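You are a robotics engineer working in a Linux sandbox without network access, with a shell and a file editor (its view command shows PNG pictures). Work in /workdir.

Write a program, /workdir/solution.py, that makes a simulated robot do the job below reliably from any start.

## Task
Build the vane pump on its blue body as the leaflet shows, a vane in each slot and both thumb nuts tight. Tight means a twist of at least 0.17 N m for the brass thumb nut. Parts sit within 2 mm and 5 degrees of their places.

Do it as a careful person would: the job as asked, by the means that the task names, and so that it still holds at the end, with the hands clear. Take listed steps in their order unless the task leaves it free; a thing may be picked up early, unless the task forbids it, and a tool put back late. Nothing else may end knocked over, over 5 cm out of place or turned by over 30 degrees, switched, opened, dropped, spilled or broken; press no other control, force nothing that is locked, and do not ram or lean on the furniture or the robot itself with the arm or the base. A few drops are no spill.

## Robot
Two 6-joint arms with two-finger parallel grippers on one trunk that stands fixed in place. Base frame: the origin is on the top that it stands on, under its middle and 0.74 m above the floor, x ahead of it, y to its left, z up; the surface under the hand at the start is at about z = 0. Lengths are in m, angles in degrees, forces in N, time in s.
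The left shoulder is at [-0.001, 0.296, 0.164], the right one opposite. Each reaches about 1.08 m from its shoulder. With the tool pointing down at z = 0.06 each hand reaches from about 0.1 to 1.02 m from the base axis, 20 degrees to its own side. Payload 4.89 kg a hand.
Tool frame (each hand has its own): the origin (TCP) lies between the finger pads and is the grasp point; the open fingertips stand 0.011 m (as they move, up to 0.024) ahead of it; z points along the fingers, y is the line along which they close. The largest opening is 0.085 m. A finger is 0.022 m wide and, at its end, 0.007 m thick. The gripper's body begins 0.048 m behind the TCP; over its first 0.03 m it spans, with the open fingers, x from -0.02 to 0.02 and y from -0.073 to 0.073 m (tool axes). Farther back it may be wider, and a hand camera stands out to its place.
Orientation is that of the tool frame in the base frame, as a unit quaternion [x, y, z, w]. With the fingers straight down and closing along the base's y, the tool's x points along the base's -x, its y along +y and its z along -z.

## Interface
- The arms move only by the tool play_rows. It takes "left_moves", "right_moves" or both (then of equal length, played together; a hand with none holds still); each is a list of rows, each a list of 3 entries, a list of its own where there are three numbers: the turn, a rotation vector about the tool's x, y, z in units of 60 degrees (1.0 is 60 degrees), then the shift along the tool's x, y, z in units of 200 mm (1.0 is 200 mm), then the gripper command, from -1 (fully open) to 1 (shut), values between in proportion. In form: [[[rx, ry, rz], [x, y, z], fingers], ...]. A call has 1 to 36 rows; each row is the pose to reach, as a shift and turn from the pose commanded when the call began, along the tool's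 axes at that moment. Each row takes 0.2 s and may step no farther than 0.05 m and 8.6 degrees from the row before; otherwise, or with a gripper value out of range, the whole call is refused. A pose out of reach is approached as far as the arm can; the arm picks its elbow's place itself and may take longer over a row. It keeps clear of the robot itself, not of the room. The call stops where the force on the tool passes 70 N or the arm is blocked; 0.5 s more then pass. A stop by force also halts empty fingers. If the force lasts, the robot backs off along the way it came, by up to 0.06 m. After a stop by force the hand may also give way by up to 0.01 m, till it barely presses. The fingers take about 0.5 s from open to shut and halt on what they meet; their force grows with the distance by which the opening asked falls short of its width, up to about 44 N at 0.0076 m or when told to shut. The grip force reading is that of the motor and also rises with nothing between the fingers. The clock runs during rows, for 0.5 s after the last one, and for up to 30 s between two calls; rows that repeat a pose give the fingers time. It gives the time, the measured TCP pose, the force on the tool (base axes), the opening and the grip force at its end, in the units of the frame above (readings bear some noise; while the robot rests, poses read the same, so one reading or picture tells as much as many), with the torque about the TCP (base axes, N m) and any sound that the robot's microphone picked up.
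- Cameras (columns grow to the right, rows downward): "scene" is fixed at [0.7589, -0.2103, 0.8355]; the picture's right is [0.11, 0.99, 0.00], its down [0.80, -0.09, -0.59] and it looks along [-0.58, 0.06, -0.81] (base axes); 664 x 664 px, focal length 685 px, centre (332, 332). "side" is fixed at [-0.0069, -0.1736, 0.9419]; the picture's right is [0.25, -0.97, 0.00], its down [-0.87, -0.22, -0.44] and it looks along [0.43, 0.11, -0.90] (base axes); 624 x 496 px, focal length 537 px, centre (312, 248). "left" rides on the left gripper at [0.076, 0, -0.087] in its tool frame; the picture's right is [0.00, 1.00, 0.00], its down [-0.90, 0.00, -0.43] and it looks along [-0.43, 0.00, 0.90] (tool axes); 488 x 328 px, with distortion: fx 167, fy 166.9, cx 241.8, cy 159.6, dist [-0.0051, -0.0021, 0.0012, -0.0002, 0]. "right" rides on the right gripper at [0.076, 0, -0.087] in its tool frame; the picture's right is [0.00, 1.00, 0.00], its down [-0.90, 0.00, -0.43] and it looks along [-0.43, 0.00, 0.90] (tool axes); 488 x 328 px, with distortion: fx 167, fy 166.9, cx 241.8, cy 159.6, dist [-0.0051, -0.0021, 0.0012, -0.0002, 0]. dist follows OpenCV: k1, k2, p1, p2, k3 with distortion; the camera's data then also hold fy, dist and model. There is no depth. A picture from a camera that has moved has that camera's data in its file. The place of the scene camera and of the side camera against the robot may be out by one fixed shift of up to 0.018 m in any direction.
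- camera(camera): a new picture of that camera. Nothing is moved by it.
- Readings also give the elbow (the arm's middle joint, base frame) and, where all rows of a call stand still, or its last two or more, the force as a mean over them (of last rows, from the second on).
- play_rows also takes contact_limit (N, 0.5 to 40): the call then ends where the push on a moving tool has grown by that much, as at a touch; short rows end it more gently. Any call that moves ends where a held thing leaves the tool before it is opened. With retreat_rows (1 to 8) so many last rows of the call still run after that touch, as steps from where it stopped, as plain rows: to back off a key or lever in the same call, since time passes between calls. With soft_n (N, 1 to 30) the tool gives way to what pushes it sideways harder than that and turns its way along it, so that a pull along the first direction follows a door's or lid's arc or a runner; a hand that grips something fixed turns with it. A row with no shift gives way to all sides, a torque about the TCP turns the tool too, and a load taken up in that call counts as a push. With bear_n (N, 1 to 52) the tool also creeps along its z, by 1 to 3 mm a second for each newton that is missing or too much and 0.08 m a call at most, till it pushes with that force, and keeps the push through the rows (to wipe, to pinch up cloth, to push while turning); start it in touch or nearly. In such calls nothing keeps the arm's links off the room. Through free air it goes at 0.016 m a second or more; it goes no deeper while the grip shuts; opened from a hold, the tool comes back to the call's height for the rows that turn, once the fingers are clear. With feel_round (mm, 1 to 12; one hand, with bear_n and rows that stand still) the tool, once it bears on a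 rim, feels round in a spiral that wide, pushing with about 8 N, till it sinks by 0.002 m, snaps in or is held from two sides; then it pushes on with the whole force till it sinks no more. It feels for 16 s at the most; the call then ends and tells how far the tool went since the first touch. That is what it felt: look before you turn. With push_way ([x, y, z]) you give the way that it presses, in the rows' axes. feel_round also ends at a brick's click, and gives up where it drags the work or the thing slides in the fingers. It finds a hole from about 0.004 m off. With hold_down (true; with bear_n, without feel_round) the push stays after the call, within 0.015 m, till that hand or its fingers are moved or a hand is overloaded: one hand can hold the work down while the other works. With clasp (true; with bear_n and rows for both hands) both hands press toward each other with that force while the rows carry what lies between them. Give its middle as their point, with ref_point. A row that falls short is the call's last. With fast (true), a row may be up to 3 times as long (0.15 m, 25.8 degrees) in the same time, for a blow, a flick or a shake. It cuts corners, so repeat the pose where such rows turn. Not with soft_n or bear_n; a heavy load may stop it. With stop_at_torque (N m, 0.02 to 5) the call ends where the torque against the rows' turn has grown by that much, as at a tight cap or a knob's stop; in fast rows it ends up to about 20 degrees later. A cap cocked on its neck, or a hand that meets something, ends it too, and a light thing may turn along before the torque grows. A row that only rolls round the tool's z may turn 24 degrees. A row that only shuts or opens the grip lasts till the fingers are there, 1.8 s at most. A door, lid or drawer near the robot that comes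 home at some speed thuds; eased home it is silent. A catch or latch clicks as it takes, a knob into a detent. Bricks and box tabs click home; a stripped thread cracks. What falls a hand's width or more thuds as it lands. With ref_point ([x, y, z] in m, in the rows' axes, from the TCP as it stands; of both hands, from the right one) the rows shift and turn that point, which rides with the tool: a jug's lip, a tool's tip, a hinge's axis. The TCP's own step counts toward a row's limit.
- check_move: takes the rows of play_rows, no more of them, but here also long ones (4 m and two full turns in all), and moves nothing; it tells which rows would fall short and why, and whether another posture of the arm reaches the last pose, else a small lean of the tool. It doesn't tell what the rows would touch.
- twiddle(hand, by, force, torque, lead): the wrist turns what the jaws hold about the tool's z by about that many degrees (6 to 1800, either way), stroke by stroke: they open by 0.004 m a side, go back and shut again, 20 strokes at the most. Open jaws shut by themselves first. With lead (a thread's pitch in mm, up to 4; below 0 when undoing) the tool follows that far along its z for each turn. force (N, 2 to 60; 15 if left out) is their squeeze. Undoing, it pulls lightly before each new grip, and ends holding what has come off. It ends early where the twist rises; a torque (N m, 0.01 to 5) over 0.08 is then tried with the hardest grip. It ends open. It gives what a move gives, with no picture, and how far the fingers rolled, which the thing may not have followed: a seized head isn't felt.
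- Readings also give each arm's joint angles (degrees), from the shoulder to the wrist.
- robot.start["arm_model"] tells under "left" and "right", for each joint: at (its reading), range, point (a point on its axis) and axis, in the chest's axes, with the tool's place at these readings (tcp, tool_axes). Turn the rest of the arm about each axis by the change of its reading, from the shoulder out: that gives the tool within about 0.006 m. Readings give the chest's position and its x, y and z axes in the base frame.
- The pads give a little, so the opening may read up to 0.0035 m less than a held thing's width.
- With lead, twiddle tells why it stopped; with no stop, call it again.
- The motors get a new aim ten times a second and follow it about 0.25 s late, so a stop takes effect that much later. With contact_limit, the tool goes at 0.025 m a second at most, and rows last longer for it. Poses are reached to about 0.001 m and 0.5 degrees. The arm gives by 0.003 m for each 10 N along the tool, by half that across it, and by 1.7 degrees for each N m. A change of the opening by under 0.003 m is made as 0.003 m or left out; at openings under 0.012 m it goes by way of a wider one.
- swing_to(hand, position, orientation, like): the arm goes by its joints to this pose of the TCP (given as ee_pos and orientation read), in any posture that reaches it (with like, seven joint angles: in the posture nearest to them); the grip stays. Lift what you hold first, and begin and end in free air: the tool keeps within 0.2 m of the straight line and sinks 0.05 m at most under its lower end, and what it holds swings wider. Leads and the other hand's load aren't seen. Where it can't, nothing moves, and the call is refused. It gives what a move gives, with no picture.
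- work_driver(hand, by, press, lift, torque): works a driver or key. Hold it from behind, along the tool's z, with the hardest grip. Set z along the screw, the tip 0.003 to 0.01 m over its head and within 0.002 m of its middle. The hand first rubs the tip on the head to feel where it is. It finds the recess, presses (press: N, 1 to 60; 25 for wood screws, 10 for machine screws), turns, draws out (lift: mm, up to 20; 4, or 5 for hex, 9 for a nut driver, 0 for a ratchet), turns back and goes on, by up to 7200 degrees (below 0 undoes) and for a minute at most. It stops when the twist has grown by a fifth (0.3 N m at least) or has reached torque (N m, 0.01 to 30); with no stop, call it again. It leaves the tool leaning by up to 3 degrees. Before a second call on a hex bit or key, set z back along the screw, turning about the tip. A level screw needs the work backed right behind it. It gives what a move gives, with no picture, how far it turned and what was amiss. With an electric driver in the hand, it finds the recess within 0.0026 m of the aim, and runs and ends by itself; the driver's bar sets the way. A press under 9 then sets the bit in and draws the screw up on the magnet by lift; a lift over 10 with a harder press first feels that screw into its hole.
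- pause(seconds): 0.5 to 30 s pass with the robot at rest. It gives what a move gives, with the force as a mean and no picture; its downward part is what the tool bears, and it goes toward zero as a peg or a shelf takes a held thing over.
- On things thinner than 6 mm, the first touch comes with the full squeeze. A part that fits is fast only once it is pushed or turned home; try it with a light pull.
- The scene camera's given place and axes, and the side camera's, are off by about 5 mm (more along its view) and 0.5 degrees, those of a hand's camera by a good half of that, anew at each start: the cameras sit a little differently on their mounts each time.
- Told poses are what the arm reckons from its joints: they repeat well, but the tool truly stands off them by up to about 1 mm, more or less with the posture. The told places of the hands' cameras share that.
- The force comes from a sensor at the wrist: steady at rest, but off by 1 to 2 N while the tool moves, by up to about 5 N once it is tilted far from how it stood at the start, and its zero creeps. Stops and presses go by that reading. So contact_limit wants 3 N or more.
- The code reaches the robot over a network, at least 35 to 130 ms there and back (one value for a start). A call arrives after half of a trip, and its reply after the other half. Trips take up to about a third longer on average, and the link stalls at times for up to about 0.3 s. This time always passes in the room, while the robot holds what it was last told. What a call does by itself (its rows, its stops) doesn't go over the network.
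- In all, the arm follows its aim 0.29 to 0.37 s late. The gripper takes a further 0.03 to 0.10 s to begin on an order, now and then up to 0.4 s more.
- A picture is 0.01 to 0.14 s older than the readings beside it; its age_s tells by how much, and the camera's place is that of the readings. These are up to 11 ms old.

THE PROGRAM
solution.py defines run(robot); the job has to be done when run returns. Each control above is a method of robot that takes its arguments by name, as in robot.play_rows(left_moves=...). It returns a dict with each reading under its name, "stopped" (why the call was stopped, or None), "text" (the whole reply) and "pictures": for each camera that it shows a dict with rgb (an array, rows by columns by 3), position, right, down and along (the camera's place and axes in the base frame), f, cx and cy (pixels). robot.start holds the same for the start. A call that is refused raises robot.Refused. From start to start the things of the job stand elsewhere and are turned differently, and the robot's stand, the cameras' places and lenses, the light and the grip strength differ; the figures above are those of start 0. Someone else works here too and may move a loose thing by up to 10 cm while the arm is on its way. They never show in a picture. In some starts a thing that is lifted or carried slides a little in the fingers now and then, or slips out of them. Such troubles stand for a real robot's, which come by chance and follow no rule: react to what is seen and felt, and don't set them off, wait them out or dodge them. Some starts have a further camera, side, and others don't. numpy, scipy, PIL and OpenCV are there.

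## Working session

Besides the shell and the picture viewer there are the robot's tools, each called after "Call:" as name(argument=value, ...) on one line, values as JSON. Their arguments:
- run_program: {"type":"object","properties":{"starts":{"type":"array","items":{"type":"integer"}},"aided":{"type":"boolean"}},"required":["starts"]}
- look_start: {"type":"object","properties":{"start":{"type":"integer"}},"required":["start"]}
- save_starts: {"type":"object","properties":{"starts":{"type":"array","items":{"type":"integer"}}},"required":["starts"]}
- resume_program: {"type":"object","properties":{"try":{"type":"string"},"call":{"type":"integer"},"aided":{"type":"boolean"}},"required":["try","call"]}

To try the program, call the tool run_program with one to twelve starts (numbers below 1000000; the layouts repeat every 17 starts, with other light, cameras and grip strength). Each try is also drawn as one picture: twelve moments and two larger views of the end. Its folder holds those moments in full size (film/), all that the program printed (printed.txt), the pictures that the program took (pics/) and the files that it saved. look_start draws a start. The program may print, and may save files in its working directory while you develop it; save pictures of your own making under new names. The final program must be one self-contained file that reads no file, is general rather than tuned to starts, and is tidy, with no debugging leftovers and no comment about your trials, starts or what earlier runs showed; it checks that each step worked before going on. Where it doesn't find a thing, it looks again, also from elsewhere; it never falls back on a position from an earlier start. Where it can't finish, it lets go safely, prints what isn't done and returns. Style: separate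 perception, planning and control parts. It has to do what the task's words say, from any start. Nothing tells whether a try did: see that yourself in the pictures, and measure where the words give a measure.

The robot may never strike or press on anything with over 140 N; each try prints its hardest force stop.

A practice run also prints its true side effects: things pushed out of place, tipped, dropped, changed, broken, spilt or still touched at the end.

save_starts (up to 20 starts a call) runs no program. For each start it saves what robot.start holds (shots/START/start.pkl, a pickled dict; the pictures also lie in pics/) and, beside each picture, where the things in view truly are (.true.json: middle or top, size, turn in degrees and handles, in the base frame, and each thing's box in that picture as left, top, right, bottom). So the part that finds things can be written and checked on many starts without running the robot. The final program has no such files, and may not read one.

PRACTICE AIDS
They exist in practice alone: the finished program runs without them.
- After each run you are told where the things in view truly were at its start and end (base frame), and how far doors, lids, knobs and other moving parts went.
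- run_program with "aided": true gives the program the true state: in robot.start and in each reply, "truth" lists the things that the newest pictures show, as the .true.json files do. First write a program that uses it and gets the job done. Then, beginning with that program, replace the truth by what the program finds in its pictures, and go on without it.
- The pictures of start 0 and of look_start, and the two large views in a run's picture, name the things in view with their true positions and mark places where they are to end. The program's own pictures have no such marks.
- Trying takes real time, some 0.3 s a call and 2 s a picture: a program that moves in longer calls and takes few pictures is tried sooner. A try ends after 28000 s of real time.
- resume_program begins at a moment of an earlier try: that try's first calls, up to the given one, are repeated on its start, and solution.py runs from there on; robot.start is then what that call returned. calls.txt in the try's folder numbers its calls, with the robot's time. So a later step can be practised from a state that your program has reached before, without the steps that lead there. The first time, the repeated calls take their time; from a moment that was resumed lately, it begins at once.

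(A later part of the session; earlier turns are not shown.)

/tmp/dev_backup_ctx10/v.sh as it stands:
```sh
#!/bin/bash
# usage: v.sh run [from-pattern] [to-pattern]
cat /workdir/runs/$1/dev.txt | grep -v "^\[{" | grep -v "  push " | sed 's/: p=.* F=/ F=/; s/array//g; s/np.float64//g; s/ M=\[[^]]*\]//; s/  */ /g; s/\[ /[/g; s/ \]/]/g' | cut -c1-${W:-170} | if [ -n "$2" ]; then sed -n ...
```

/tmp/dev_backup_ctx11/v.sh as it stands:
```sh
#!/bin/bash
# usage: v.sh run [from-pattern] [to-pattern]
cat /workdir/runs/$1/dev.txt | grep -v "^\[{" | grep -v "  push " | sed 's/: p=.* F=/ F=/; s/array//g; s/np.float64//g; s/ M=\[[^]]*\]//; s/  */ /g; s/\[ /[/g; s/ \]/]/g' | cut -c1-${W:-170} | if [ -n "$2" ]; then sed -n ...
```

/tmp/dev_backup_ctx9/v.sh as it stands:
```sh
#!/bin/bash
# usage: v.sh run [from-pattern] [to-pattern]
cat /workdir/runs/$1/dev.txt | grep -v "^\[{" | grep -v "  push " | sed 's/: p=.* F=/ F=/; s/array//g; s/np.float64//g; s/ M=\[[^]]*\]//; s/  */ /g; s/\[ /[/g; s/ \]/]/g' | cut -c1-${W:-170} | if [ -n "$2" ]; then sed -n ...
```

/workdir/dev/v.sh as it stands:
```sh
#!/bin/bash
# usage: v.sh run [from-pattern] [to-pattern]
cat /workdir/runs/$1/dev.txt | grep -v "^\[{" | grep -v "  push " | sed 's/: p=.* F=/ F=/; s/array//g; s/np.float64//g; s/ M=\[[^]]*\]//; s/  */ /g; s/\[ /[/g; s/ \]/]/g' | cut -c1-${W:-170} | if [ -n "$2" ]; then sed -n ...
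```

```bash
cd /workdir/dev; cat p2_vision.py
```

```text
# ====================================================================================== PERCEPTION

def twisted(frame, step):
    """The frame shifted and turned along its own axes by a step of three shifts (mm) and three turns (rad)."""
    change = np.eye(4)
    change[:3, :3] = Rotation.from_rotvec(step[3:]).as_matrix()
    change[:3, 3] = step[:3]
    return frame @ change


class Mount:
    """Where a hand's camera sits on the tool: as told, and as calibration has corrected it."""

    TOLD = pose(76.35, 0, -86.6) @ pose(pitch=-25.5) @ pose(yaw=90)
    SPREAD = np.r_[[3.0] * 3, np.radians([0.35] * 3)]

    def __init__(self):
        self.reset()

    def reset(self):
        self.error = np.zeros(6)
        self.calibrated = False


class View:
    """One picture with its camera."""

    def __init__(self, picture, mount=None, opening=None):
        self.told = np.eye(4)
        u, _, vt = np.linalg.svd(np.c_[picture["right"], picture["down"], picture["along"]])
        self.told[:3, :3] = u @ vt
        self.told[:3, 3] = np.array(picture["position"]) * 1000
        self.focal = np.array([picture["f"], picture.get("fy", picture["f"])])
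        self.centre = np.array([picture["cx"], picture["cy"]])
        self.distortion = np.array(picture.get("dist", np.zeros(5)), float)
        self.mount, self.opening = mount or Mount(), opening
        self.tool = self.told @ inverse(Mount.TOLD)
        self.rgb = picture["rgb"]
        self.image = cv2.GaussianBlur(self.rgb.astype(np.float32), (0, 0), 0.6)
        slopes = np.linalg.norm(self.image[:, 1:] - self.image[:, :-1], axis=-1)
        self.grain = max(1.5, float(np.median(slopes)))
        self._free = {}

    @property
    def camera(self):
        return twisted(self.told, self.mount.error)

    @property
    def eye(self):
        return place_of(self.camera)

    def pixels(self, local):
        x, y = (local[..., k] / np.maximum(local[..., 2], 1.0) for k in (0, 1))
        k1, k2, p1, p2, k3 = self.distortion
        r2 = np.minimum(x * x + y * y, 5.0)
        radial = 1 + r2 * (k1 + r2 * (k2 + r2 * k3))
        return self.centre + self.focal * np.stack([x * radial + 2 * p1 * x * y + p2 * (r2 + 2 * x * x),
                                                    y * radial + p1 * (r2 + 2 * y * y) + 2 * p2 * x * y], -1)

    def project(self, points):
        return self.pixels(transform(inverse(self.camera), points))

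    @property
    def middle(self):
        """The spot on the bench in the middle of what the camera sees past the fingers."""
        ray = self.camera[:3, :3] @ [0, -0.3, 1]
        return (self.eye - ray * self.eye[2] / min(ray[2], -0.5))[:2]

    def free(self):
        """The mask of the pixels that show the room and not the picture's border or the hand itself."""
        known = self.mount.calibrated
        if known not in self._free:
            covered = np.zeros(self.rgb.shape[:2], np.uint8)
            if self.opening is not None:
                for hull in gripper_hulls(self.opening):
                    corners = self.project(transform(self.tool, hull)).astype(np.float32)
                    cv2.fillConvexPoly(covered, np.round(cv2.convexHull(corners)).astype(np.int32), 1)
            covered[[0, -1]] = covered[:, [0, -1]] = 1
            self._free[known] = cv2.dilate(covered, np.ones((3, 3), np.uint8), iterations=2 if known else 7) == 0
        return self._free[known]

    def without(self, things):
        """The same view, blind to the edges of these (solid, pose) pairs."""
        free, rows = self.free().astype(np.uint8), visible_edges(things, ORIGIN, self, faint=True)
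        for one, other in zip(*(np.round(self.project(rows[:, :3] + side * rows[:, 3:6])).astype(int).tolist()
                                for side in (-1.8, 1.8))):
            cv2.line(free, one, other, 0, 2)
        view = copy.copy(self)
        view._free = {self.mount.calibrated: free > 0}
        return view

    def shows(self, uv):
        height, width = self.rgb.shape[:2]
        column, row = (np.clip(np.round(uv[..., k]), 0, size - 1).astype(int) for k, size in enumerate((width, height)))
        return self.free()[row, column]

    def colours(self, uv, interpolation=cv2.INTER_LINEAR):
        uv = np.asarray(uv, np.float32)
        return cv2.remap(self.image, uv[..., 0], uv[..., 1], interpolation, borderMode=cv2.BORDER_REPLICATE)

    def tones(self, uv):
        """Rows of warmth and lightness for these spots, against those of the wood that fills most of the picture."""
        spots, whole = (np.c_[(rgb[:, 0] - rgb[:, 2]) / (rgb.sum(1) + 15), rgb.sum(1)]
                        for rgb in (self.colours(uv[None])[0], self.image[self.free()][::20]))
        warmth, lightness = np.percentile(whole, 65, axis=0)
        return (spots - [warmth, 0]) / [1, lightness]

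    def nearest_edges(self, uv, normals, reach):
        """Along each normal, the offset and the strength of the clearest edge within reach (pixels)."""
        offsets = np.arange(-reach - 1, reach + 1.01, 0.25)
        line = uv[:, None] + offsets[:, None] * normals[:, None]
        beside = 0.7 * left_of(normals)[:, None]
        one, other = (self.colours(line + side * beside, cv2.INTER_CUBIC) for side in (1, -1))
        profile, offsets = (one + other) / 2, offsets[2:-2]
        slope = np.linalg.norm(profile[:, 4:] - profile[:, :-4], axis=-1)
        askew = np.linalg.norm(one - other, axis=-1)[:, 2:-2] / 1.4
        peaks = (slope[:, 1:-1] >= slope[:, :-2]) & (slope[:, 1:-1] >= slope[:, 2:]) & (slope > 1.5 * askew)[:, 1:-1]
        merit = np.sqrt(slope[:, 1:-1]) * peaks * np.exp(-0.5 * (offsets[1:-1] / reach) ** 2)
        rows, best = np.arange(len(uv)), merit.argmax(1) + 1
        before, at, after = (slope[rows, best + k] for k in (-1, 0, 1))
        fine = np.clip(0.5 * (before - after) / np.minimum(before - 2 * at + after, -1e-6), -1, 1)
        return offsets[best] + 0.25 * fine, at * peaks[rows, best - 1]


@dataclass
class Fit:
    """A pose with the share of the model's edges that the pictures bear out, and how many were in sight."""
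    pose: np.ndarray
    score: float
    seen: float


def visible_edges(pieces, frame, view, others=(), faint=False):
    """The edges of a group of (solid, pose in the frame) that a view shows, as rows in that frame."""
    eye = transform(inverse(frame), view.eye)
    blockers = list(pieces) + [(solid, inverse(frame) @ place) for solid, place in others]
    found = []
    for index, (solid, place) in enumerate(pieces):
        rows = solid.look(frame @ place).edges(transform(inverse(place), eye), faint)
        rows[:, :3], rows[:, 3:6] = transform(place, rows[:, :3]), rows[:, 3:6] @ place[:3, :3].T
        rows = rows[view.shows(view.project(transform(frame, rows[:, :3])))]
        for other, (blocker, at) in enumerate(blockers):
            if other != index and len(rows):
                back, margin = inverse(at), -0.15 if other < len(pieces) else 1.0
                rows = rows[~blocker.hides(transform(back, rows[:, :3]), transform(back, eye), margin)]
        found.append(rows)
    return np.vstack(found)


def match_edges(rows, frame, view, reach):
    """For each edge point: its distance from the picture's edge, its weight, and that distance's
    change with the frame's own six motions and with those of the camera."""
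    relative = inverse(view.camera) @ frame
    local = transform(relative, rows[:, :3])
    uv = view.pixels(local)
    along = view.pixels(local + 0.1 * rows[:, 3:6] @ relative[:3, :3].T) - uv
    stretch = np.maximum(np.linalg.norm(along, axis=1), 1e-9)
    normals = left_of(along) / stretch[:, None]
    offset, strength = view.nearest_edges(uv, normals, reach)
    scaled = normals * view.focal / local[:, 2:]
    gradient = np.c_[scaled, -(scaled * local[:, :2]).sum(1) / local[:, 2]]
    own = gradient @ relative[:3, :3]
    weight = rows[:, 6] * np.minimum(1, stretch * 10 * local[:, 2] / view.focal[0])
    clarity = np.clip((strength / view.grain - 1.5) / 5, 0, 1)
    return (offset, weight, clarity, np.c_[own, np.cross(rows[:, :3], own)], -np.c_[gradient, np.cross(local, gradient)])


FLAT = (10.0, 10.0, 0, 0, 0, 10.0)
ROUND = (10.0, 10.0, 0, 0, 0, 0)
GUIDED = (10.0, 10.0, 0, 0, 0, 2.0)
TUMBLED = (10.0, 10.0, 5.0, 15.0, 15.0, 10.0)
NEARLY = (0.3, 0.3, 0.15, 0.7, 0.7, 0.7)
WIDE, NARROW = (4, 3, 2, 1.5, 1.2, 1.2), (2, 1.5, 1.2, 1.2)


def fit_pose(pieces, frame, views, spread=FLAT, others=(), reaches=WIDE, calibrate=False):
    """Moves the frame until the model's edges lie on those of the pictures.

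    spread tells how far the frame may be off along and about its own axes; 0 holds that motion fixed.
    With calibrate, the mount of the views' camera is fitted along with it.
    """
    mount = views[0].mount
    sigma = np.r_[spread[:3], np.radians(spread[3:]), Mount.SPREAD * calibrate]
    free = sigma > 0
    moved = np.zeros(6)
    for count, reach in enumerate(reaches + (1.2,)):
        if count % 3 == 0:
            edges = [(visible_edges(pieces, frame, view, others), view) for view in views]
        matches = [match_edges(rows, frame, view, reach) for rows, view in edges if len(rows)]
        if not matches:
            return Fit(frame, 0.0, 0.0)
        offset, weight, clarity, by_frame, by_camera = (np.concatenate(part) for part in zip(*matches))
        if count == len(reaches):
            break
        jacobian = np.c_[by_frame, by_camera][:, free]
        stiffness, away, step = 1 / sigma[free] ** 2, np.r_[moved, mount.error][free], np.zeros(free.sum())
        for _ in range(4):
            trust = weight * clarity / (1 + ((offset - jacobian @ step) / max(0.35, reach / 3)) ** 2)
            step = np.linalg.solve((jacobian.T * trust) @ jacobian + np.diag(stiffness),
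                                   (jacobian.T * trust) @ offset - stiffness * away)
        full = np.zeros(12)
        full[free] = step
        frame, moved, mount.error = twisted(frame, full[:6]), moved + full[:6], mount.error + full[6:]
    agreement = np.minimum(1, 2.5 * clarity) * np.exp(-0.5 * (offset / 0.6) ** 2)
    return Fit(frame, float(weight @ agreement / weight.sum()), float(weight.sum()))


def direction_field(view, xs, ys, height):
    """The picture laid out on a level plane, as edge directions (doubled angles), and the mask of what is seen."""
    grid = np.stack([*np.meshgrid(xs, ys), np.full((len(ys), len(xs)), height)], -1)
    uv = view.project(grid)
    seen = view.shows(uv)
    flat = view.colours(uv)
    gradient = cv2.Sobel(flat, cv2.CV_32F, 1, 0) / 8 + 1j * cv2.Sobel(flat, cv2.CV_32F, 0, 1) / 8
    density = np.maximum(*(np.linalg.norm(np.gradient(uv, axis=k), axis=-1) for k in (0, 1)))
    floor = (3.0 * view.grain * np.minimum(density, 1.5)) ** 2
    return (gradient ** 2).sum(-1) / ((abs(gradient) ** 2).sum(-1) + floor) * seen, seen


def rims_from_above(pieces):
    """The level edges of a group of solids on the bench, seen from high above."""
    rows = []
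    for solid, place in pieces:
        own = solid.look(place).edges(transform(inverse(place), [0, 0, 3000.0]))
        rows.append(np.c_[transform(place, own[:, :3]), own[:, 3:6] @ place[:3, :3].T, own[:, 6]])
    rows = np.vstack(rows)
    return rows[(abs(rows[:, 5]) < 0.5) & (rows[:, 2] > 1.0)]


def merit_maps(pieces, views, centre, half):
    """For a group of solids on the bench within a square: the grid's xs and ys, and a function of the group's yaw
    that tells for each cell how well the directions of its edges match those in the pictures."""
    rows = rims_from_above(pieces)
    radius = np.linalg.norm(rows[:, :2], axis=1).max()
    cell = float(np.clip(1.1 * views[0].eye[2] / views[0].focal[0], 0.9, 2.0))
    size = fft.next_fast_len(int(2 * (half + radius) / cell))
    xs, ys = (centre[k] + (np.arange(size) - size // 2) * cell for k in (0, 1))
    inside = np.outer(abs(ys - centre[1]) <= half, abs(xs - centre[0]) <= half)
    levels = np.round(rows[:, 2] / 4)
    spectra = {}
    for level in np.unique(levels):
        fields, seen = zip(*(direction_field(view, xs, ys, rows[levels == level, 2].mean()) for view in views))
        directions = np.sum(fields, 0) / np.maximum(np.sum(seen, 0), len(views) / 2)
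        blurred = cv2.GaussianBlur(np.dstack([directions.real, directions.imag]).astype(np.float32), (0, 0), 0.7)
        spectra[level] = fft.fft2(blurred[..., 0] + 1j * blurred[..., 1])

    def merits(yaw):
        turn = np.exp(1j * np.radians(yaw))
        spots = (rows[:, 0] + 1j * rows[:, 1]) * turn / cell
        normals = 1j * (rows[:, 3] + 1j * rows[:, 4]) * turn
        total = 0
        for level, spectrum in spectra.items():
            template, own = np.zeros((size, size), np.complex64), levels == level
            np.add.at(template, (np.round(spots.imag[own]).astype(int), np.round(spots.real[own]).astype(int)),
                      (normals ** 2 * rows[:, 6])[own])
            total = total + spectrum * np.conj(fft.fft2(template))
        return np.where(inside, fft.ifft2(total).real / rows[:, 6].sum(), -1.0)

    return xs, ys, merits


def search_poses(pieces, views, centre, half, yaws, count, sectors=1):
    """For each sector of the yaws, a list of the likeliest poses within a square, each with its merit."""
    xs, ys, merits = merit_maps(pieces, views, centre, half)
    spacing = max(8.0, np.linalg.norm(rims_from_above(pieces)[:, :2], axis=1).max() / 3)
    lists = []
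    for sector in np.array_split(yaws, sectors):
        best, best_yaw = np.full((len(ys), len(xs)), -1.0), np.zeros((len(ys), len(xs)))
        for yaw in sector:
            merit = merits(yaw)
            best_yaw[merit > best], best = yaw, np.maximum(best, merit)
        lists.append([])
        for _ in range(count):
            row, column = np.unravel_index(best.argmax(), best.shape)
            lists[-1].append((float(best[row, column]), pose(xs[column], ys[row], 0, best_yaw[row, column])))
            best[np.hypot(xs - xs[column], (ys - ys[row])[:, None]) < spacing] = -1
    return lists


def search_yaws(pieces, period):
    reach = max(np.linalg.norm(transform(place, solid.points)[:, :2], axis=1).max() for solid, place in pieces)
    return np.arange(0, period, np.clip(300 / reach, 4, 12)) if period else [0]


def covers(solid, place, spot):
    """Whether a solid takes up this spot on the bench."""
    local = transform(inverse(place), [place_of(spot) + [0, 0, 3]])
    return min(solid.distance(local)[0], length(local[0, :2]) - 5) < 3


def distinct(fits, spacing):
    """The fits that lie at least this far from all that come before them."""
    return [fit for n, fit in enumerate(fits) if all(apart(fit.pose, better.pose) > spacing for better in fits[:n])]


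def find_poses(pieces, views, period, spread=FLAT, others=(), count=3):
    """Fits of a group of solids that looks the same after a turn by period, the best first and no two alike."""
    yaws = search_yaws(pieces, period)
    outline = rims_from_above(pieces)[:, 6].sum()
    guesses = [(merit, guess, view) for view in views
               for merit, guess in search_poses(pieces, [view], view.middle, 0.9 * view.eye[2], yaws, count)[0]
               if not any(covers(solid, place, guess) for solid, place in others)]
    fits = []
    for _, guess, view in sorted(guesses, key=lambda found: -found[0])[:6 * count]:
        fit = fit_pose(pieces, guess, [view], spread, others)
        fits.append(Fit(fit.pose, fit.score * min(1.0, fit.seen / (0.8 * outline)), fit.seen))
    return distinct(best_first(fits), 18)


def fit_part(solid, place, views, spread, others, reaches=WIDE):
    """Fits one part in any attitude; spread holds for level axes through its middle."""
    frame = pose(*transform(place, solid.middle))
    fit = fit_pose([(solid, inverse(frame) @ place)], frame, views, spread, others, reaches)
    return Fit(fit.pose @ inverse(frame) @ place, fit.score, fit.seen)


def gap_to(solid, place, others):
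    """How far a part stays from the other things; below zero, how deep it lies inside them."""
    points = transform(place, np.vstack([solid.points, solid.core[::7]]))
    return min((other.distance(transform(inverse(at), points)).min() for other, at in others if apart(at, place) < 250),
               default=np.inf)


def gap_below(solid, place, others):
    """How far a part floats above the bench and the other things."""
    return min(transform(place, solid.points)[:, 2].min(), gap_to(solid, place, others))


def colours_on(solid, place, views, others):
    """Rows of warmth and lightness from all that the pictures show of a part's upper side."""
    tones = [np.zeros((0, 2))]
    for view in views:
        points = transform(place, solid.look(place).upper_side(place))
        points = points[view.shows(view.project(points))]
        for other, at in others:
            if len(points):
                points = points[~other.hides(transform(inverse(at), points), transform(inverse(at), view.eye), 0)]
        if len(points):
            tones.append(view.tones(view.project(points)))
    return np.vstack(tones)


def is_brass(warmth, lightness):
    return (warmth > 0.05) | (lightness > 1.3) & (warmth > -0.02)


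def colour_share(solid, place, views, others):
    """How much of a part's upper side has its colour: brass is yellower than wood, and all else is greyer, but not blue."""
    warmth, lightness = colours_on(solid, place, views, others).T
    matches = is_brass(warmth, lightness) if solid is NUT else warmth < -0.05
    if solid in (VANE, RING):
        matches &= (lightness < 0.85) & (warmth > -0.24)
    elif solid.look(place) is not solid:
        matches &= lightness > 0.85
    return float(matches.mean()) if len(matches) else 0.0


def stands_out(solid, place, views, others):
    """How clearly the colour changes beyond both ends of a part that lies, as it doesn't along an edge or a seam."""
    if abs(place[2, 2]) > 0.8:
        return 1.0
    own, *beyond = (colours_on(solid, place @ pose(z=end * solid.height), views, others) for end in (0, -1, 1))
    changes = [length((np.median(tones, 0) - np.median(own, 0)) / [0.08, 0.3]) if len(tones) and len(own) else 0.8
               for tones in beyond]
    return float(np.minimum(changes, 1.0).mean())


def evidence(solid, place, views, others, blinded=None):
    """How well the pictures bear out a part at this pose, by its edges and its colour.

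    With views that are blinded to the other things, edges that those explain count for nothing.
    """
    whole = fit_pose([(solid, ORIGIN)], place, views, FLAT, others, ())
    own = fit_pose([(solid, ORIGIN)], place, blinded, FLAT, others, ()) if blinded else whole
    edges = own.score * min(1.0, own.seen / max(0.7 * whole.seen, 15 * len(views)))
    colour = min(1.0, 0.2 + 1.3 * colour_share(solid, place, views, others))
    return Fit(place, edges * colour * stands_out(solid, place, views, others), whole.seen)


def nut_poses(attitudes, place, views):
    """The poses at which a nut rests in the middle of the brass near this pose. Its gleam alone misleads."""
    middle, level = transform(place, NUT.middle), transform(place, NUT.points)[:, 2].min()
    patch = np.array([(x, y, 0) for x in range(-20, 21, 2) for y in range(-20, 21, 2) if np.hypot(x, y) <= 20])
    for _ in range(3):
        brass = np.mean([is_brass(*view.tones(view.project(middle + patch)).T) for view in views], 0) ** 2
        middle = middle + brass @ patch / max(brass.sum(), 1.0)
    return [pose(*middle[:2], level, yaw) @ NUT.resting(turn) for turn, period in attitudes
            for yaw in range(0, period or 1, 20)]


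def best_first(fits):
    return sorted(fits, key=lambda fit: -fit.score)


def resting_fits(solid, attitudes, views, areas, others, is_plausible, guesses):
    """Fits of a part that may lie anyhow, the best first: within areas, each a centre, a half width and a height,
    or near one of the guessed poses."""
    blinded = [view.without(others) for view in views]

    def judged(places, *spreads, penalty=0.0):
        for spread in spreads:
            places = [fit_part(solid, place, views, spread, others).pose for place in places]
        fits = [evidence(solid, place, views, others, blinded) for place in places]
        return best_first(Fit(fit.pose, fit.score - penalty, fit.seen) for fit in fits)

    def may_be(place):
        return (is_plausible(place) and abs(gap_below(solid, place, others)) < 8
                and colour_share(solid, place, views, others) > 0.2)

    found = []
    for (turn, period), (centre, half, level) in itertools.product(attitudes, areas):
        pieces = [(solid, shifted(solid.resting(turn), z=level))]
        sectors = max(1, period // 90)
        for frames in search_poses(pieces, blinded, centre, half, search_yaws(pieces, period), 14, sectors):
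            found += itertools.islice(filter(may_be, (frame @ pieces[0][1] for _, frame in frames)), 2 + 2 // sectors)
    fits = judged(found, FLAT)
    if solid is NUT:
        fits = judged([place for fit in distinct(fits, 25)[:3] for place in nut_poses(attitudes, fit.pose, views)], FLAT)
    guessed = [fit.pose for fit in judged(guesses)[:3]]
    fits += judged([fit.pose for fit in fits[:6]] + guessed, TUMBLED, TUMBLED, penalty=0.05) + judged(guessed, NEARLY)
    return best_first(fit for fit in fits if abs(gap_below(solid, fit.pose, others)) < 2)


def slot_gaps(view, body, turns):
    """For the rotor's slots at these turns: how wide a gap shows between the vane and the slot's inner end, or NaN
    where the view doesn't tell. A gap is darker than the vane, or lighter where the camera sees down to its floor."""
    shaft, radii, widths = body @ pose(z=SHAFT_FOOT), np.arange(12.5, 22, 0.25), []
    rotor = fit_pose([(ROTOR, ORIGIN)], at_height(shaft, BODY_TOP), [view], (2, 2, 0, 0, 0, 2), [(SHAFT, shaft)])
    line = [(radius, across, ROTOR.height) for radius in radii for across in (-1.2, 0, 1.2)]
    for turn in turns:
        points = transform(rotor.pose @ pose(yaw=turn), line)
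        uv, back = view.project(points), inverse(shaft)
        hidden = SHAFT.hides(transform(back, points), transform(back, view.eye), 1.0) | ~view.shows(uv)
        light = view.colours(uv.reshape(len(radii), -1, 2)).sum(2)
        light /= max(np.median(light[radii > 19.5]), 1.0)
        unlike = np.clip(0.92 - light, 0, 1).mean(1) + np.clip(2 * (light - 1.08), 0, 1).mean(1) * (radii > 13.2)
        widths.append(unlike[radii < 19.5].sum() * 0.25 if rotor.score > 0.25 and not hidden.any() else np.nan)
    return widths


def slot_lightness(view, seat):
    """How light a slot of the rotor looks from the side, against the rotor's top: a vane is grey, an empty slot black."""
    lines = ([[(along, side * across, VANE.height) for along in range(-1, 5)] for side in (-1, 1)] for across in (0.8, 6.5))
    inside, beside = (np.median(view.colours(view.project(transform(seat, line))).sum(-1)) for line in lines)
    return float(inside / max(beside, 1.0))
```

```bash
cd /workdir/dev; W=200 ./v.sh 062_start2 "DROPPED cover" | head -50
```

```text
DROPPED cover -3
 1845.6 l TROUBLE let go at -3 F=[0.2 0. -0.7] w=47.3 g=0.0 
== cover recover
 1847.3 l opened F=[0.2 -0.1 -0.8] w=47.3 g=0.1 
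 stock [291. 155.] [179, 180, 181]
 holder [217.17 11.09 0.] [-93.99 0. 0.] 0.83
 check thumb nut [384. 195.] 0.86 203
 last cover [396. 311.] 0.02 684
 fits cover [179, 180, 181] [([258, 79, 26], 0, (0.09), 678)] T [([293, 155, 79], 0)]
 stock [291. 155.] [182, 183, 184]
 holder [217.18 11.09 0.] [-94. 0. 0.] 0.82
 check thumb nut [384. 195.] 0.85 203
 last cover [396. 312.] 0.02 685
 fits cover [182, 183, 184] [([258, 78, 26], 0, (0.1), 691)] T [([293, 155, 79], 0)]
 stock [343. 234.] [185, 186, 187]
 check thumb nut [384. 195.] 0.83 198
 last cover [396. 312.] 0.01 938
 fits cover [185, 186, 187] [([502, 315, 12], 0, (-0.18), 558)] T [([293, 155, 79], 0)]
 stock [395. 312.] [188, 189, 190]
 last cover [394. 311.] 0.02 1063
 fits cover [188, 189, 190] [([541, 293, 12], 0, (-0.09), 947), ([545, 260, 12], 0, (-0.09), 793), ([545, 258, 12], 0, (-0.1), 786), ([546, 232, 12], 0, (-0.12), 629)] T [([293, 155, 79], 0)]
 stock [290. 305.] [191, 192, 193]
 last cover [394. 315.] 0.01 1075
 fits cover [191, 192, 193] [([307, 205, 78], 0, (0.18), 802), ([246, 457, 12], 0, (0.14), 699), ([246, 458, 12], 0, (0.13), 703), ([247, 457, 12], 0, (0.13), 697)] T [([293, 155, 79], 0)]
 stock [430. 155.] [194, 195, 196]
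 check thumb nut [384. 195.] 0.83 200
 last cover [394. 311.] 0.03 881
 fits cover [194, 195, 196] [([565, 73, 12], 0, (-0.05), 755), ([567, 75, 12], 0, (-0.07), 756), ([565, 73, 12], 0, (-0.07), 751), ([563, 81, 12], 0, (-0.09), 775)] T [([293, 155, 79], 0)]
 stock [150. 155.] [197, 198, 199]
 holder [217.16 10.87 0.] [-93.85 0. 0.] 0.86
 last cover [397. 312.] 0.03 492
 fits cover [197, 198, 199] [([34, 287, 12], 0, (0.08), 726), ([33, 287, 12], 0, (0.07), 725)] T [([293, 155, 79], 0)]
 stock [430. 455.] [200, 201, 202]
 last cover [393. 312.] 0.01 815
 fits cover [200, 201, 202] [([534, 366, 12], 0, (-0.08), 641), ([535, 362, 12], 0, (-0.09), 626), ([528, 340, 12], 0, (-0.09), 552), ([535, 361, 12], 0, (-0.1), 649)] T [([293, 155, 79], 0)]
 stock [290. 5.] [203, 204, 205]
 holder [216.76 10.66 0.] [-93.89 0. 0.] 0.81
 last cover [399. 313.] 0.05 69
 fits cover [203, 204, 205] [([280, 104, 78], 0, (0.16), 634), ([279, 109, 78], 0, (0.16), 607), ([132, 33, 26], 0, (0.09), 516), ([132, 34, 26], 0, (0.09), 502)] T [([293, 155, 79], 0)]
 stock [290. 455.] [206, 207, 208]
 last cover [396. 312.] 0.01 789
 fits cover [206, 207, 208] [([295, 503, 12], 0, (0.08), 1071), ([296, 502, 12], 0, (0.08), 1073), ([245, 467, 12], 0, (0.07), 1063), ([296, 502, 14], 2, (0.04), 1077)] T [([293, 155, 79], 0)]
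 stock [150. 305.] [209, 210]
 last cover [395. 312.] 0.01 675
 fits cover [209, 210] [([247, 206, 78], 0, (0.16), 610), ([246, 205, 78], 0, (0.12), 556)] T [([293, 155, 79], 0)]
 stock [430. 5.] [211, 212, 213]
 check thumb nut [435. -53.] 0.82 199
 last cover [393. 312.] 0.01 270
 fits cover [211, 212, 213] [([565, 101, 12], 0, (-0.04), 504), ([564, 100, 12], 0, (-0.05), 508), ([560, 105, 12], 0, (-0.07), 481), ([559, 104, 12], 0, (-0.08), 521)] T [([293, 155, 79], 0)]
 stock [150. 5.] [214, 215, 216]
```

```bash
cd /workdir/dev; cat p1_shapes.py
```

```text
"""Builds the vane pump: dowels, shaft, cam ring, rotor, vanes, cover and thumb nuts, in the leaflet's order.

Lengths are in mm and angles in degrees; poses are 4 x 4 matrices in the base frame.
The parts are GEOMETRY (shapes), PERCEPTION (pictures to poses), CONTROL (the hands),
PLANNING (grasps, ways and the choice of hand) and THE JOB (the steps with their checks).
"""
import copy
import functools
import itertools
from dataclasses import dataclass, field

import cv2
import numpy as np
from scipy import fft
from scipy.spatial import ConvexHull
from scipy.spatial.transform import Rotation

# ====================================================================================== GEOMETRY

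EDGE_SPACING = 1.8
ORIGIN = np.eye(4)


def pose(x=0.0, y=0.0, z=0.0, yaw=0.0, pitch=0.0, roll=0.0):
    result = np.eye(4)
    result[:3, :3] = Rotation.from_euler("ZYX", [yaw, pitch, roll], degrees=True).as_matrix()
    result[:3, 3] = x, y, z
    return result


def shifted(frame, x=0.0, y=0.0, z=0.0):
    return pose(x, y, z) @ frame


def at_height(frame, z):
    return shifted(frame, z=z - frame[2, 3])


def inverse(frame):
    return np.linalg.inv(frame)


def transform(frame, points):
    return np.asarray(points, float) @ frame[:3, :3].T + frame[:3, 3]


def place_of(frame):
    return frame[:3, 3].copy()


def spot_of(frame):
    return frame[:2, 3].copy()


def yaw_of(frame):
    return float(np.degrees(np.arctan2(frame[1, 0], frame[0, 0])))


def turn_of(frame):
    return Rotation.from_matrix(frame[:3, :3]).as_rotvec(degrees=True)


def tilt_of(frame):
    return float(np.degrees(np.arccos(np.clip(frame[2, 2], -1, 1))))


def wrapped(angle, period=360.0):
    return (angle + period / 2) % period - period / 2


def polar(radius, angle):
    return radius * np.array([np.cos(np.radians(angle)), np.sin(np.radians(angle))])


def length(vector):
    return float(np.linalg.norm(vector))


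def apart(one, other):
    """How far two spots or poses lie from each other, seen from above."""
    return length(np.subtract(*(item[:2, 3] if np.ndim(item) == 2 else item[:2] for item in (one, other))))


def left_of(vectors):
    return np.stack([-vectors[..., 1], vectors[..., 0]], -1)


class Disc:
    def __init__(self, radius, centre=(0.0, 0.0)):
        self.radius, self.centre = radius, np.array(centre, float)

    def distance(self, xy):
        return np.hypot(xy[..., 0] - self.centre[0], xy[..., 1] - self.centre[1]) - self.radius

    def rim(self, start=0.0, end=360.0):
        count = max(4, int(np.radians(end - start) * self.radius / min(EDGE_SPACING, self.radius / 2.5)))
        normals = polar(1.0, start + (np.arange(count) + 0.5) / count * (end - start)).T
        return self.centre + self.radius * normals, left_of(normals)

    def uprights(self, eye):
        away = eye[:2] - self.centre
        if length(away) <= self.radius:
            return np.zeros((0, 2))
        bearing = np.degrees(np.arctan2(away[1], away[0]))
        half = np.degrees(np.arccos(self.radius / length(away)))
        return self.centre + polar(self.radius, bearing + np.array([-half, half])).T


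class Polygon:
    """A convex outline with its corners in counter-clockwise order."""

    def __init__(self, corners):
        self.corners = np.array(corners, float)
        self.sides = np.roll(self.corners, -1, 0) - self.corners
        self.normals = -left_of(self.sides) / np.linalg.norm(self.sides, axis=1, keepdims=True)

    def distance(self, xy):
        return (xy @ self.normals.T - (self.corners * self.normals).sum(1)).max(-1)

    def rim(self):
        points, tangents = [], []
        for corner, side in zip(self.corners, self.sides):
            span = length(side)
            count = max(3, int(span / (EDGE_SPACING if span < 60 else 2 * EDGE_SPACING)))
            points.append(corner + np.linspace(1.2 / span, 1 - 1.2 / span, count)[:, None] * side)
            tangents.append(np.tile(side / span, (count, 1)))
        return np.vstack(points), np.vstack(tangents)

    def uprights(self, eye):
        return self.corners


def rectangle(size_x, size_y, centre=(0.0, 0.0), angle=0.0):
    corners = np.array([[1, 1], [-1, 1], [-1, -1], [1, -1]]) * [size_x / 2, size_y / 2]
    return Polygon(corners @ pose(yaw=angle)[:2, :2].T + centre)


def hexagon(across_flats, centre=(0.0, 0.0)):
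    return Polygon(polar(across_flats / np.sqrt(3), 30 + 60 * np.arange(6)).T + centre)


class Prism:
    """Outlines less holes, drawn up between two heights. Marks are further lines on its top."""

    def __init__(self, low, high, outlines, holes=(), marks=(), rims=(0.5, 1.0), sides=0.7):
        self.low, self.high, self.outlines, self.holes = low, high, list(outlines), list(holes)
        self.side_weight = sides
        points, tangents = (np.vstack(part) for part in zip(*(s.rim() for s in self.outlines + self.holes)))
        on_rim = abs(self.distance(points)) < 0.01
        points, tangents = points[on_rim], tangents[on_rim]
        self.centre = (points.min(0) + points.max(0)) / 2
        self.radius = np.linalg.norm(points - self.centre, axis=1).max() + 1.5
        lines = [(points, tangents, low, rims[0]), (points, tangents, high, rims[1])]
        lines += [(*mark, high, 1.0) for mark in marks]
        self.rims = np.vstack([np.c_[p, np.full(len(p), z), t, np.zeros(len(p)), np.full(len(p), weight)]
                               for p, t, z, weight in lines])

    def distance(self, xy):
        return np.max([np.min([s.distance(xy) for s in self.outlines], 0)] + [-h.distance(xy) for h in self.holes], 0)

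    def points(self):
        """Points on its rims and, more thinly, on the walls between them."""
        foot = self.rims[self.rims[:, 2] == self.low, :3]
        walls = [foot[::3] + [0, 0, rise] for rise in np.arange(10, self.high - self.low - 4, 10)]
        return np.vstack([self.rims[:, :3], *walls])

    def edges(self, eye):
        """Rows of point, tangent and weight for the rims and for the upright edges seen from the eye."""
        feet = np.vstack([s.uprights(eye) for s in self.outlines + self.holes])
        feet = feet[abs(self.distance(feet)) < 0.01]
        heights = np.arange(self.low + 1.5, self.high - 1.0, 1.3 * EDGE_SPACING)
        uprights = [[*foot, z, 0, 0, 1, self.side_weight] for foot in feet for z in heights]
        return np.vstack([self.rims, np.reshape(uprights, (-1, 7))])

    def hides(self, points, eye, margin):
        ray = eye - points
        rise = np.where(abs(ray[:, 2]) < 1e-6, 1e-6, ray[:, 2])
        levels = np.array([[self.low - margin], [self.high + margin]])
        crossings = np.sort((levels - points[:, 2]) / rise, axis=0)
        run = np.maximum(np.linalg.norm(ray[:, :2], axis=1), 1e-6)
        nearest = ((self.centre - points[:, :2]) * ray[:, :2]).sum(1) / run ** 2
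        miss = np.linalg.norm(points[:, :2] + nearest[:, None] * ray[:, :2] - self.centre, axis=1)
        half = np.sqrt(np.maximum((self.radius + margin) ** 2 - miss ** 2, 0)) / run
        clear = (max(margin, 0) * 2) / np.linalg.norm(ray, axis=1)
        first = np.max([crossings[0], nearest - half, clear], 0)
        last = np.min([crossings[1], nearest + half, np.ones(len(points))], 0)
        hidden = last > first
        steps = first[hidden, None] + np.linspace(0, 1, 12) ** 1.5 * (last - first)[hidden, None]
        samples = points[hidden, None, :2] + steps[..., None] * ray[hidden, None, :2]
        hidden[hidden] = self.distance(samples).min(1) < margin
        return hidden


class Solid:
    """A shape made of prisms. A steel rod on its side mirrors the bench in its flanks and shows as a thinner gleam,
    which is made for the bearing at which its upper side lies in its own frame."""

    def __init__(self, *prisms, gleam=None):
        self.prisms, self.gleam = prisms, gleam
        self.height = max(prism.high for prism in prisms)
        self.points = np.vstack([prism.points() for prism in prisms])
        self.middle = np.array([0, 0, self.height / 2])
        self.radius = float(np.linalg.norm(self.points[:, :2], axis=1).max())

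    def core(self):
        """Points all through its inside."""
        step = 1.0 if self.radius < 20 else 3.0
        across = np.arange(-round(self.radius / step), round(self.radius / step) + 1) * step
        grid = np.stack(np.meshgrid(across, across, np.arange(1.2, self.height, step)), -1).reshape(-1, 3)
        return grid[self.distance(grid) < -1.1]

    def look(self, place):
        """The shape that the eye makes out at this pose."""
        if self.gleam is None or abs(place[2, 2]) > 0.8:
            return self
        return self.gleam(5 * round(np.degrees(np.arctan2(place[2, 1], place[2, 0])) / 5))

    def upper_side(self, place):
        """Points just under the faces that look upward at this pose."""
        upper = self.core[self.distance(self.core + (2.6 if self.radius < 20 else 7.0) * place[2, :3]) > 0]
        return upper[::len(upper) // 150 + 1]

    def hides(self, points, eye, margin):
        return np.any([prism.hides(points, eye, margin) for prism in self.prisms], 0)

    def distance(self, points):
        return np.min([np.max([p.distance(points[:, :2]), points[:, 2] - p.high, p.low - points[:, 2]], 0)
                       for p in self.prisms], 0)

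    def edges(self, eye, faint=False):
        rows = np.vstack([prism.edges(eye) for prism in self.prisms])
        rows = rows[(rows[:, 6] > 0) | faint]
        return rows[~self.hides(rows[:, :3], eye, -0.15)]

    def flipped(self, place):
        """The pose in which it takes up the same room with its ends changed over."""
        return place @ pose(z=self.height, pitch=180)

    def resting(self, turn):
        """Its pose on the bench when turned this way, with its middle over the origin."""
        return shifted(turn, *-transform(turn, self.middle)[:2], -transform(turn, self.points)[:, 2].min())


@functools.lru_cache(maxsize=None)
def dowel_gleam(_):
    return Solid(Prism(CHAMFER, 48 - CHAMFER, [Disc(2.5)], rims=(0.7, 0.7), sides=1))


@functools.lru_cache(maxsize=None)
def shaft_gleam(up):
    return Solid(Prism(CHAMFER, 33, [Disc(4.5, polar(1.8, up))], rims=(1, 0), sides=0.6),
                 Prism(33.2, 56.8, [rectangle(0.2, 8.8, polar(7.4, up), up)], rims=(1.5, 1.5), sides=0.7),
                 Prism(57, 96 - CHAMFER, [Disc(4.0, polar(1.6, up))], rims=(0, 1), sides=0.6))


# The parts, each in a frame with its origin in the middle of its foot.
EAR_CIRCLE = 45.6
STUDS = [polar(EAR_CIRCLE, angle) for angle in (20, 200)]
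DOWEL_HOLES = [polar(EAR_CIRCLE, angle) for angle in (110, 305)]
PLATE_TOP, BODY_TOP, RING_TOP, COVER_TOP, STUD_TOP = 7.5, 40.0, 66.0, 75.0, 85.8
DOWEL_FOOT, SHAFT_FOOT, VANE_CIRCLE, CHAMFER = 26.0, 8.0, 20.2, 0.6
FLANGE = [Disc(39.9)] + [Disc(9.25, ear) for ear in STUDS + DOWEL_HOLES]
EAR_HOLES = [Disc(4.35, ear) for ear in STUDS + DOWEL_HOLES]
BORE = Disc(31.4, (0, 3.3))
PORTS = [Disc(radius).rim(angle - 34, angle + 34) for radius in (20.5, 25.4) for angle in (0, 180)]
BOLTS = [Disc(5.0, (x, y)) for x in (-52.6, 52.6) for y in (-52.6, 52.6)]
FITTINGS = [rectangle(22, 12, polar(49, angle), angle) for angle in (160, 250)]

BODY = Solid(
    Prism(0, PLATE_TOP, [rectangle(121.2, 121.2)], rims=(0, 0.6), sides=0),
    Prism(PLATE_TOP, PLATE_TOP + 4, BOLTS, rims=(0, 0.2), sides=0),
    Prism(15, 27, FITTINGS, rims=(0, 0), sides=0),
    Prism(PLATE_TOP, BODY_TOP - CHAMFER, FLANGE, [Disc(7.05)] + [Disc(4.0, hole) for hole in DOWEL_HOLES], PORTS,
          rims=(0, 1), sides=0),
    *[Prism(BODY_TOP, STUD_TOP - CHAMFER / 2, [Disc(3.3, stud)], rims=(0, 0.3), sides=0.4) for stud in STUDS])
RING = Solid(Prism(0, 26.0, FLANGE, [BORE] + EAR_HOLES))
COVER = Solid(Prism(0, 8.5, FLANGE, EAR_HOLES, rims=(0.3, 1)),
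              Prism(8.5, 24.8, [Disc(13.4)], [Disc(6.45)], rims=(0, 1), sides=0.3))
SLOTS = [rectangle(20, 5.9, polar(22, angle), angle) for angle in range(0, 360, 60)]
ROTOR = Solid(Prism(0, 26.0, [Disc(26.7)], [hexagon(15.5)] + SLOTS, rims=(0.3, 1), sides=0.4))
NUT = Solid(Prism(0, 8, [Disc(7.8)], [Disc(4.5)], rims=(0.6, 0), sides=0.6),
            Prism(8, 20.9, [Disc(10.6)], [Disc(4.5)], rims=(0.4, 1)))
DOWEL = Solid(Prism(0, 48, [Disc(3.3)], rims=(0.7, 1), sides=0),
              Prism(CHAMFER, 48 - CHAMFER, [Disc(3.85)], rims=(0.4, 0), sides=1), gleam=dowel_gleam)
SHAFT = Solid(Prism(0, 33, [Disc(6.85)], rims=(0.5, 0), sides=1),
              Prism(33, 57, [hexagon(15.0)], rims=(0.3, 0.7), sides=0.7),
              Prism(57, 96, [Disc(6.1)], rims=(0, 1), sides=1), gleam=shaft_gleam)
VANE = Solid(Prism(0, 26, [rectangle(14.8, 4.9)], rims=(1, 1), sides=1))

# The wooden holder, with the places of what stands in it.
HOLDER_FLOOR, HOLDER_TOP = 5.0, 14.0
HOLDER_DOWELS = [pose(x, 40, HOLDER_FLOOR) for x in (-48, 48)]
HOLDER_SHAFT = pose(0, 40, HOLDER_FLOOR)
HOLDER_VANES = [pose(x, y, HOLDER_FLOOR) for y in (-8, -46) for x in (-48, 0, 48)]
HOLDER = Solid(Prism(0, HOLDER_TOP, [rectangle(140, 130)],
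                     [rectangle(16, 6, place_of(p)[:2]) for p in HOLDER_VANES]
                     + [Disc(4.5, place_of(p)[:2]) for p in HOLDER_DOWELS] + [Disc(7.3, place_of(HOLDER_SHAFT)[:2])],
                     rims=(0.3, 0.6), sides=0.3))


def fingertips(opening):
    """How far the fingertips stand ahead of the TCP at this opening."""
    return np.sqrt(57.5 ** 2 - (opening / 2 - 5.7) ** 2) - 33.0


def box_corners(x, y, z):
    return np.array(list(itertools.product(x, y, z)), float)


def gripper_hulls(opening):
    """Convex pieces of the gripper in the tool frame, each as its corner points."""
    half, tip = opening / 2, fingertips(opening)
    finger = [
        box_corners((-11, 11), (half, half + 7.5), (tip - 38, tip)),
        np.vstack([box_corners((-8, 8), (half + 5, half + 12), (tip - 8,)),
                   box_corners((-13.5, 13.5), (half + 2, half + 16), (tip - 36, tip - 50))]),
        np.vstack([box_corners((-19.5, 19.5), (half + 1.5, half + 13), (tip - 38, tip - 50)),
                   box_corners((-19.5, 19.5), (7, 20), (-82,))]),
        np.vstack([box_corners((-13.5, 13.5), (half + 10, half + 31), (tip - 46, tip - 56)),
                   box_corners((-13.5, 13.5), (half / 6 + 50, half / 6 + 66), (-78,))]),
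    ]
    palm = np.vstack([box_corners((-20, 20), (-18, 18), (-48.5,)), box_corners((-33, 33), (-35, 35), (-85, -110))])
    return finger + [piece * [1, -1, 1] for piece in finger] + [palm]


CAMERA_HOUSING = box_corners((30, 104), (-24, 24), (-76, -125))


@functools.lru_cache(maxsize=None)
def gripper_shape(opening):
    """The corners of the gripper with its camera, and the planes of its convex pieces."""
    pieces = gripper_hulls(opening) + [CAMERA_HOUSING]
    return np.vstack(pieces), [np.unique(ConvexHull(piece).equations.round(6), axis=0) for piece in pieces]
```

```bash
cd /workdir/dev; cat devlog.py; cat t28.py; cat lib.py | head -60; ls /workdir/runs/062_start2 | head; ls /workdir/runs/062_start2/* | head -20
```

```text
# ---- development only
import pickle, time as _time, traceback
LOG = []
TRUTH = [None]
_note = Hand.note
def _logged_note(self, reply):
    self.last_text = reply.get("text", "")
    return _note(self, reply)
Hand.note = _logged_note
def log_picture(side, r, opening, mount):
    pic = dict(r["pictures"][side])
    pic["rgb"] = cv2.imencode(".png", pic["rgb"])[1]
    LOG.append(dict(side=side, pic=pic, opening=opening, mount=None if mount is None else mount.error.copy(),
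                    calibrated=mount is not None and mount.calibrated, truth=r.get("truth"), notes=[], time=r.get("time_s")))
    TRUTH[0] = r.get("truth")
class _Spy:
    def __init__(self, robot):
        self._robot, self.hands = robot, {}
    def __getattr__(self, name):
        return getattr(self._robot, name)
    def camera(self, camera):
        r = self._robot.camera(camera=camera)
        hand = self.hands.get(camera)
        log_picture(camera, r, hand.opening if hand else None, hand.mount if hand else None)
        return r
_init = Hand.__init__
def _logged_init(self, robot, side):
    robot.hands[side] = self
    _init(self, robot, side)
Hand.__init__ = _logged_init
_vinit = View.__init__
def _logged_vinit(self, *a, **k):
    _vinit(self, *a, **k)
    self.index = len(LOG) - 1
View.__init__ = _logged_vinit
DEV = open("dev.txt", "w")
def dev(*a):
    print(*a, file=DEV, flush=True)
def say(hand, what):
    r = hand.reply
    extra = [l for l in r.get("text", "").split("\n") if not l.startswith(("left_", "right_", "chest", "time", "left joints", "right joints"))]
    dev(f"{r['time_s']:7.1f} {hand.side[0]} {what}: p={place_of(hand.tool).round(2)} yaw={tool_yaw(hand.tool):.2f} F={hand.force} M={hand.moment} w={hand.opening:.1f} g={r[hand.side + '_finger_force']}", [e[:200] for e in extra] or "")
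def show(frame):
    return f"{place_of(frame).round(2)} {Rotation.from_matrix(frame[:3,:3]).as_euler('ZYX', degrees=True).round(2)}"
def save_log():
    pickle.dump(LOG, open("log.pkl", "wb"))
np.set_printoptions(suppress=True, linewidth=200)
NAMES = {"dowel": "pump dowel", "shaft": "hex drive shaft", "cam ring": "black cam ring", "rotor": "slotted rotor", "vane": "carbon vane", "cover": "pump cover", "thumb nut": "brass thumb nut"}
def true_note(kind, place):
    things = [t for t in TRUTH[0] or [] if t["name"] == NAMES[kind.name]]
    if not things: return "T-"
    mid = transform(place, [0, 2.75 if kind.name in ("cam ring", "cover") else 0, kind.solid.height / 2])
    t = min(things, key=lambda t: length(np.array(t["centre"]) * 1000 - mid))
    return f"T d={(np.array(t['centre']) * 1000 - mid).round(1)} yaw={wrapped(t['yaw'] - yaw_of(place), kind.symmetry or 1):.0f} tilt={t['tilt']}"
def true_all(kind):
    return "T " + str([(np.round(np.array(t["centre"]) * 1000).astype(int).tolist(), t["tilt"]) for t in TRUTH[0] or [] if t["name"] == NAMES[kind.name] and (t["tilt"] > 2 or kind is not VANES)])
def true_vanes():
    T = TRUTH[0] or []
    c = [t for t in T if t["name"] == "hex drive shaft"]
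    if not c: return ""
    c = c[0]
    return f"shaft {c['yaw'] % 60} r=" + str([(round(1000 * length(np.subtract(t["centre"], c["centre"])[:2]), 1), round(t["centre"][2] * 1000)) for t in T if t["name"] == "carbon vane"])


def true_slots(bench):
    T = TRUTH[0] or []
    c = [t for t in T if t["name"] == "slotted rotor"]
    vs = [t for t in T if t["name"] == "carbon vane"]
    if not c or not vs: return ""
    c = np.array(c[0]["centre"][:2]) * 1000
    return "T r=" + str([round(max(float((np.array(t["centre"][:2]) * 1000 - c) @ (bench.body @ STEPS[5 + n].seat)[:2, 0]) for t in vs), 1) for n in range(6)])
import re,glob,numpy as np,collections
rows=[]
for f in sorted(glob.glob('/workdir/runs/03[2-7]_start*/dev.txt')):
    step=None; plan=None; ins=None
    for l in open(f):
        if l.startswith('=='): step=' '.join(l.split()[1:3])
        if l.startswith('  plan'): plan=l
        if 'in hand' in l: ih=l
        if 'inspected' in l and step.startswith('vane'):
            m=re.search(r'T d=\[(.*?)\] yaw=(\S+)',l)
            if not m: continue
            d=np.array(list(map(float,m[1].split())))
            g=re.search(r'goal \[(.*?)\] \[(.*?)\] drop (\S+) leans (\S+)',plan)
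            goal=np.array(list(map(float,g[1].split())))
            by=round((goal[1]-55)/100)*100+55
            u=goal[:2]-[290,by]; r=np.linalg.norm(goal[:2]+d[:2]-[290,by])
            rows.append((f.split('/')[-2],step,r,float(m[2]),g[3],g[4]))
by=collections.defaultdict(list)
for r in rows: by[r[1]].append(r[2])
for k,v in sorted(by.items()): print(k,len(v),np.sort(v).round(1))
for r in rows:
    if r[2]>22.3 or abs(r[3])>3: print(r)
"""Builds the vane pump: dowels, shaft, cam ring, rotor, vanes, cover and thumb nuts, in the leaflet's order.

Lengths are in mm and angles in degrees; poses are 4 x 4 matrices in the base frame.
The parts are GEOMETRY (shapes), PERCEPTION (pictures to poses), CONTROL (the hands),
PLANNING (grasps, ways and the choice of hand) and THE JOB (the steps with their checks).
"""
import copy
import functools
import itertools
from dataclasses import dataclass, field

import cv2
import numpy as np
from scipy import fft
from scipy.spatial import ConvexHull
from scipy.spatial.transform import Rotation

# ====================================================================================== GEOMETRY

EDGE_SPACING = 1.8
ORIGIN = np.eye(4)


def pose(x=0.0, y=0.0, z=0.0, yaw=0.0, pitch=0.0, roll=0.0):
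    result = np.eye(4)
    result[:3, :3] = Rotation.from_euler("ZYX", [yaw, pitch, roll], degrees=True).as_matrix()
    result[:3, 3] = x, y, z
    return result


def shifted(frame, x=0.0, y=0.0, z=0.0):
    return pose(x, y, z) @ frame


def at_height(frame, z):
    return shifted(frame, z=z - frame[2, 3])


def inverse(frame):
    return np.linalg.inv(frame)


def transform(frame, points):
    return np.asarray(points, float) @ frame[:3, :3].T + frame[:3, 3]


def place_of(frame):
    return frame[:3, 3].copy()


def spot_of(frame):
    return frame[:2, 3].copy()


def yaw_of(frame):
    return float(np.degrees(np.arctan2(frame[1, 0], frame[0, 0])))


def turn_of(frame):
    return Rotation.from_matrix(frame[:3, :3]).as_rotvec(degrees=True)
calls.txt
dev.txt
film
film.png
log.pkl
pics
printed.txt
solution.py
/workdir/runs/062_start2/calls.txt
/workdir/runs/062_start2/dev.txt
/workdir/runs/062_start2/film.png
/workdir/runs/062_start2/log.pkl
/workdir/runs/062_start2/printed.txt
/workdir/runs/062_start2/solution.py

/workdir/runs/062_start2/film:
00_0s.png
01_58s.png
02_155s.png
03_248s.png
04_382s.png
05_760s.png
06_947s.png
07_1306s.png
08_1618s.png
09_1991s.png
10_2723s.png
11_2901s.png
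```

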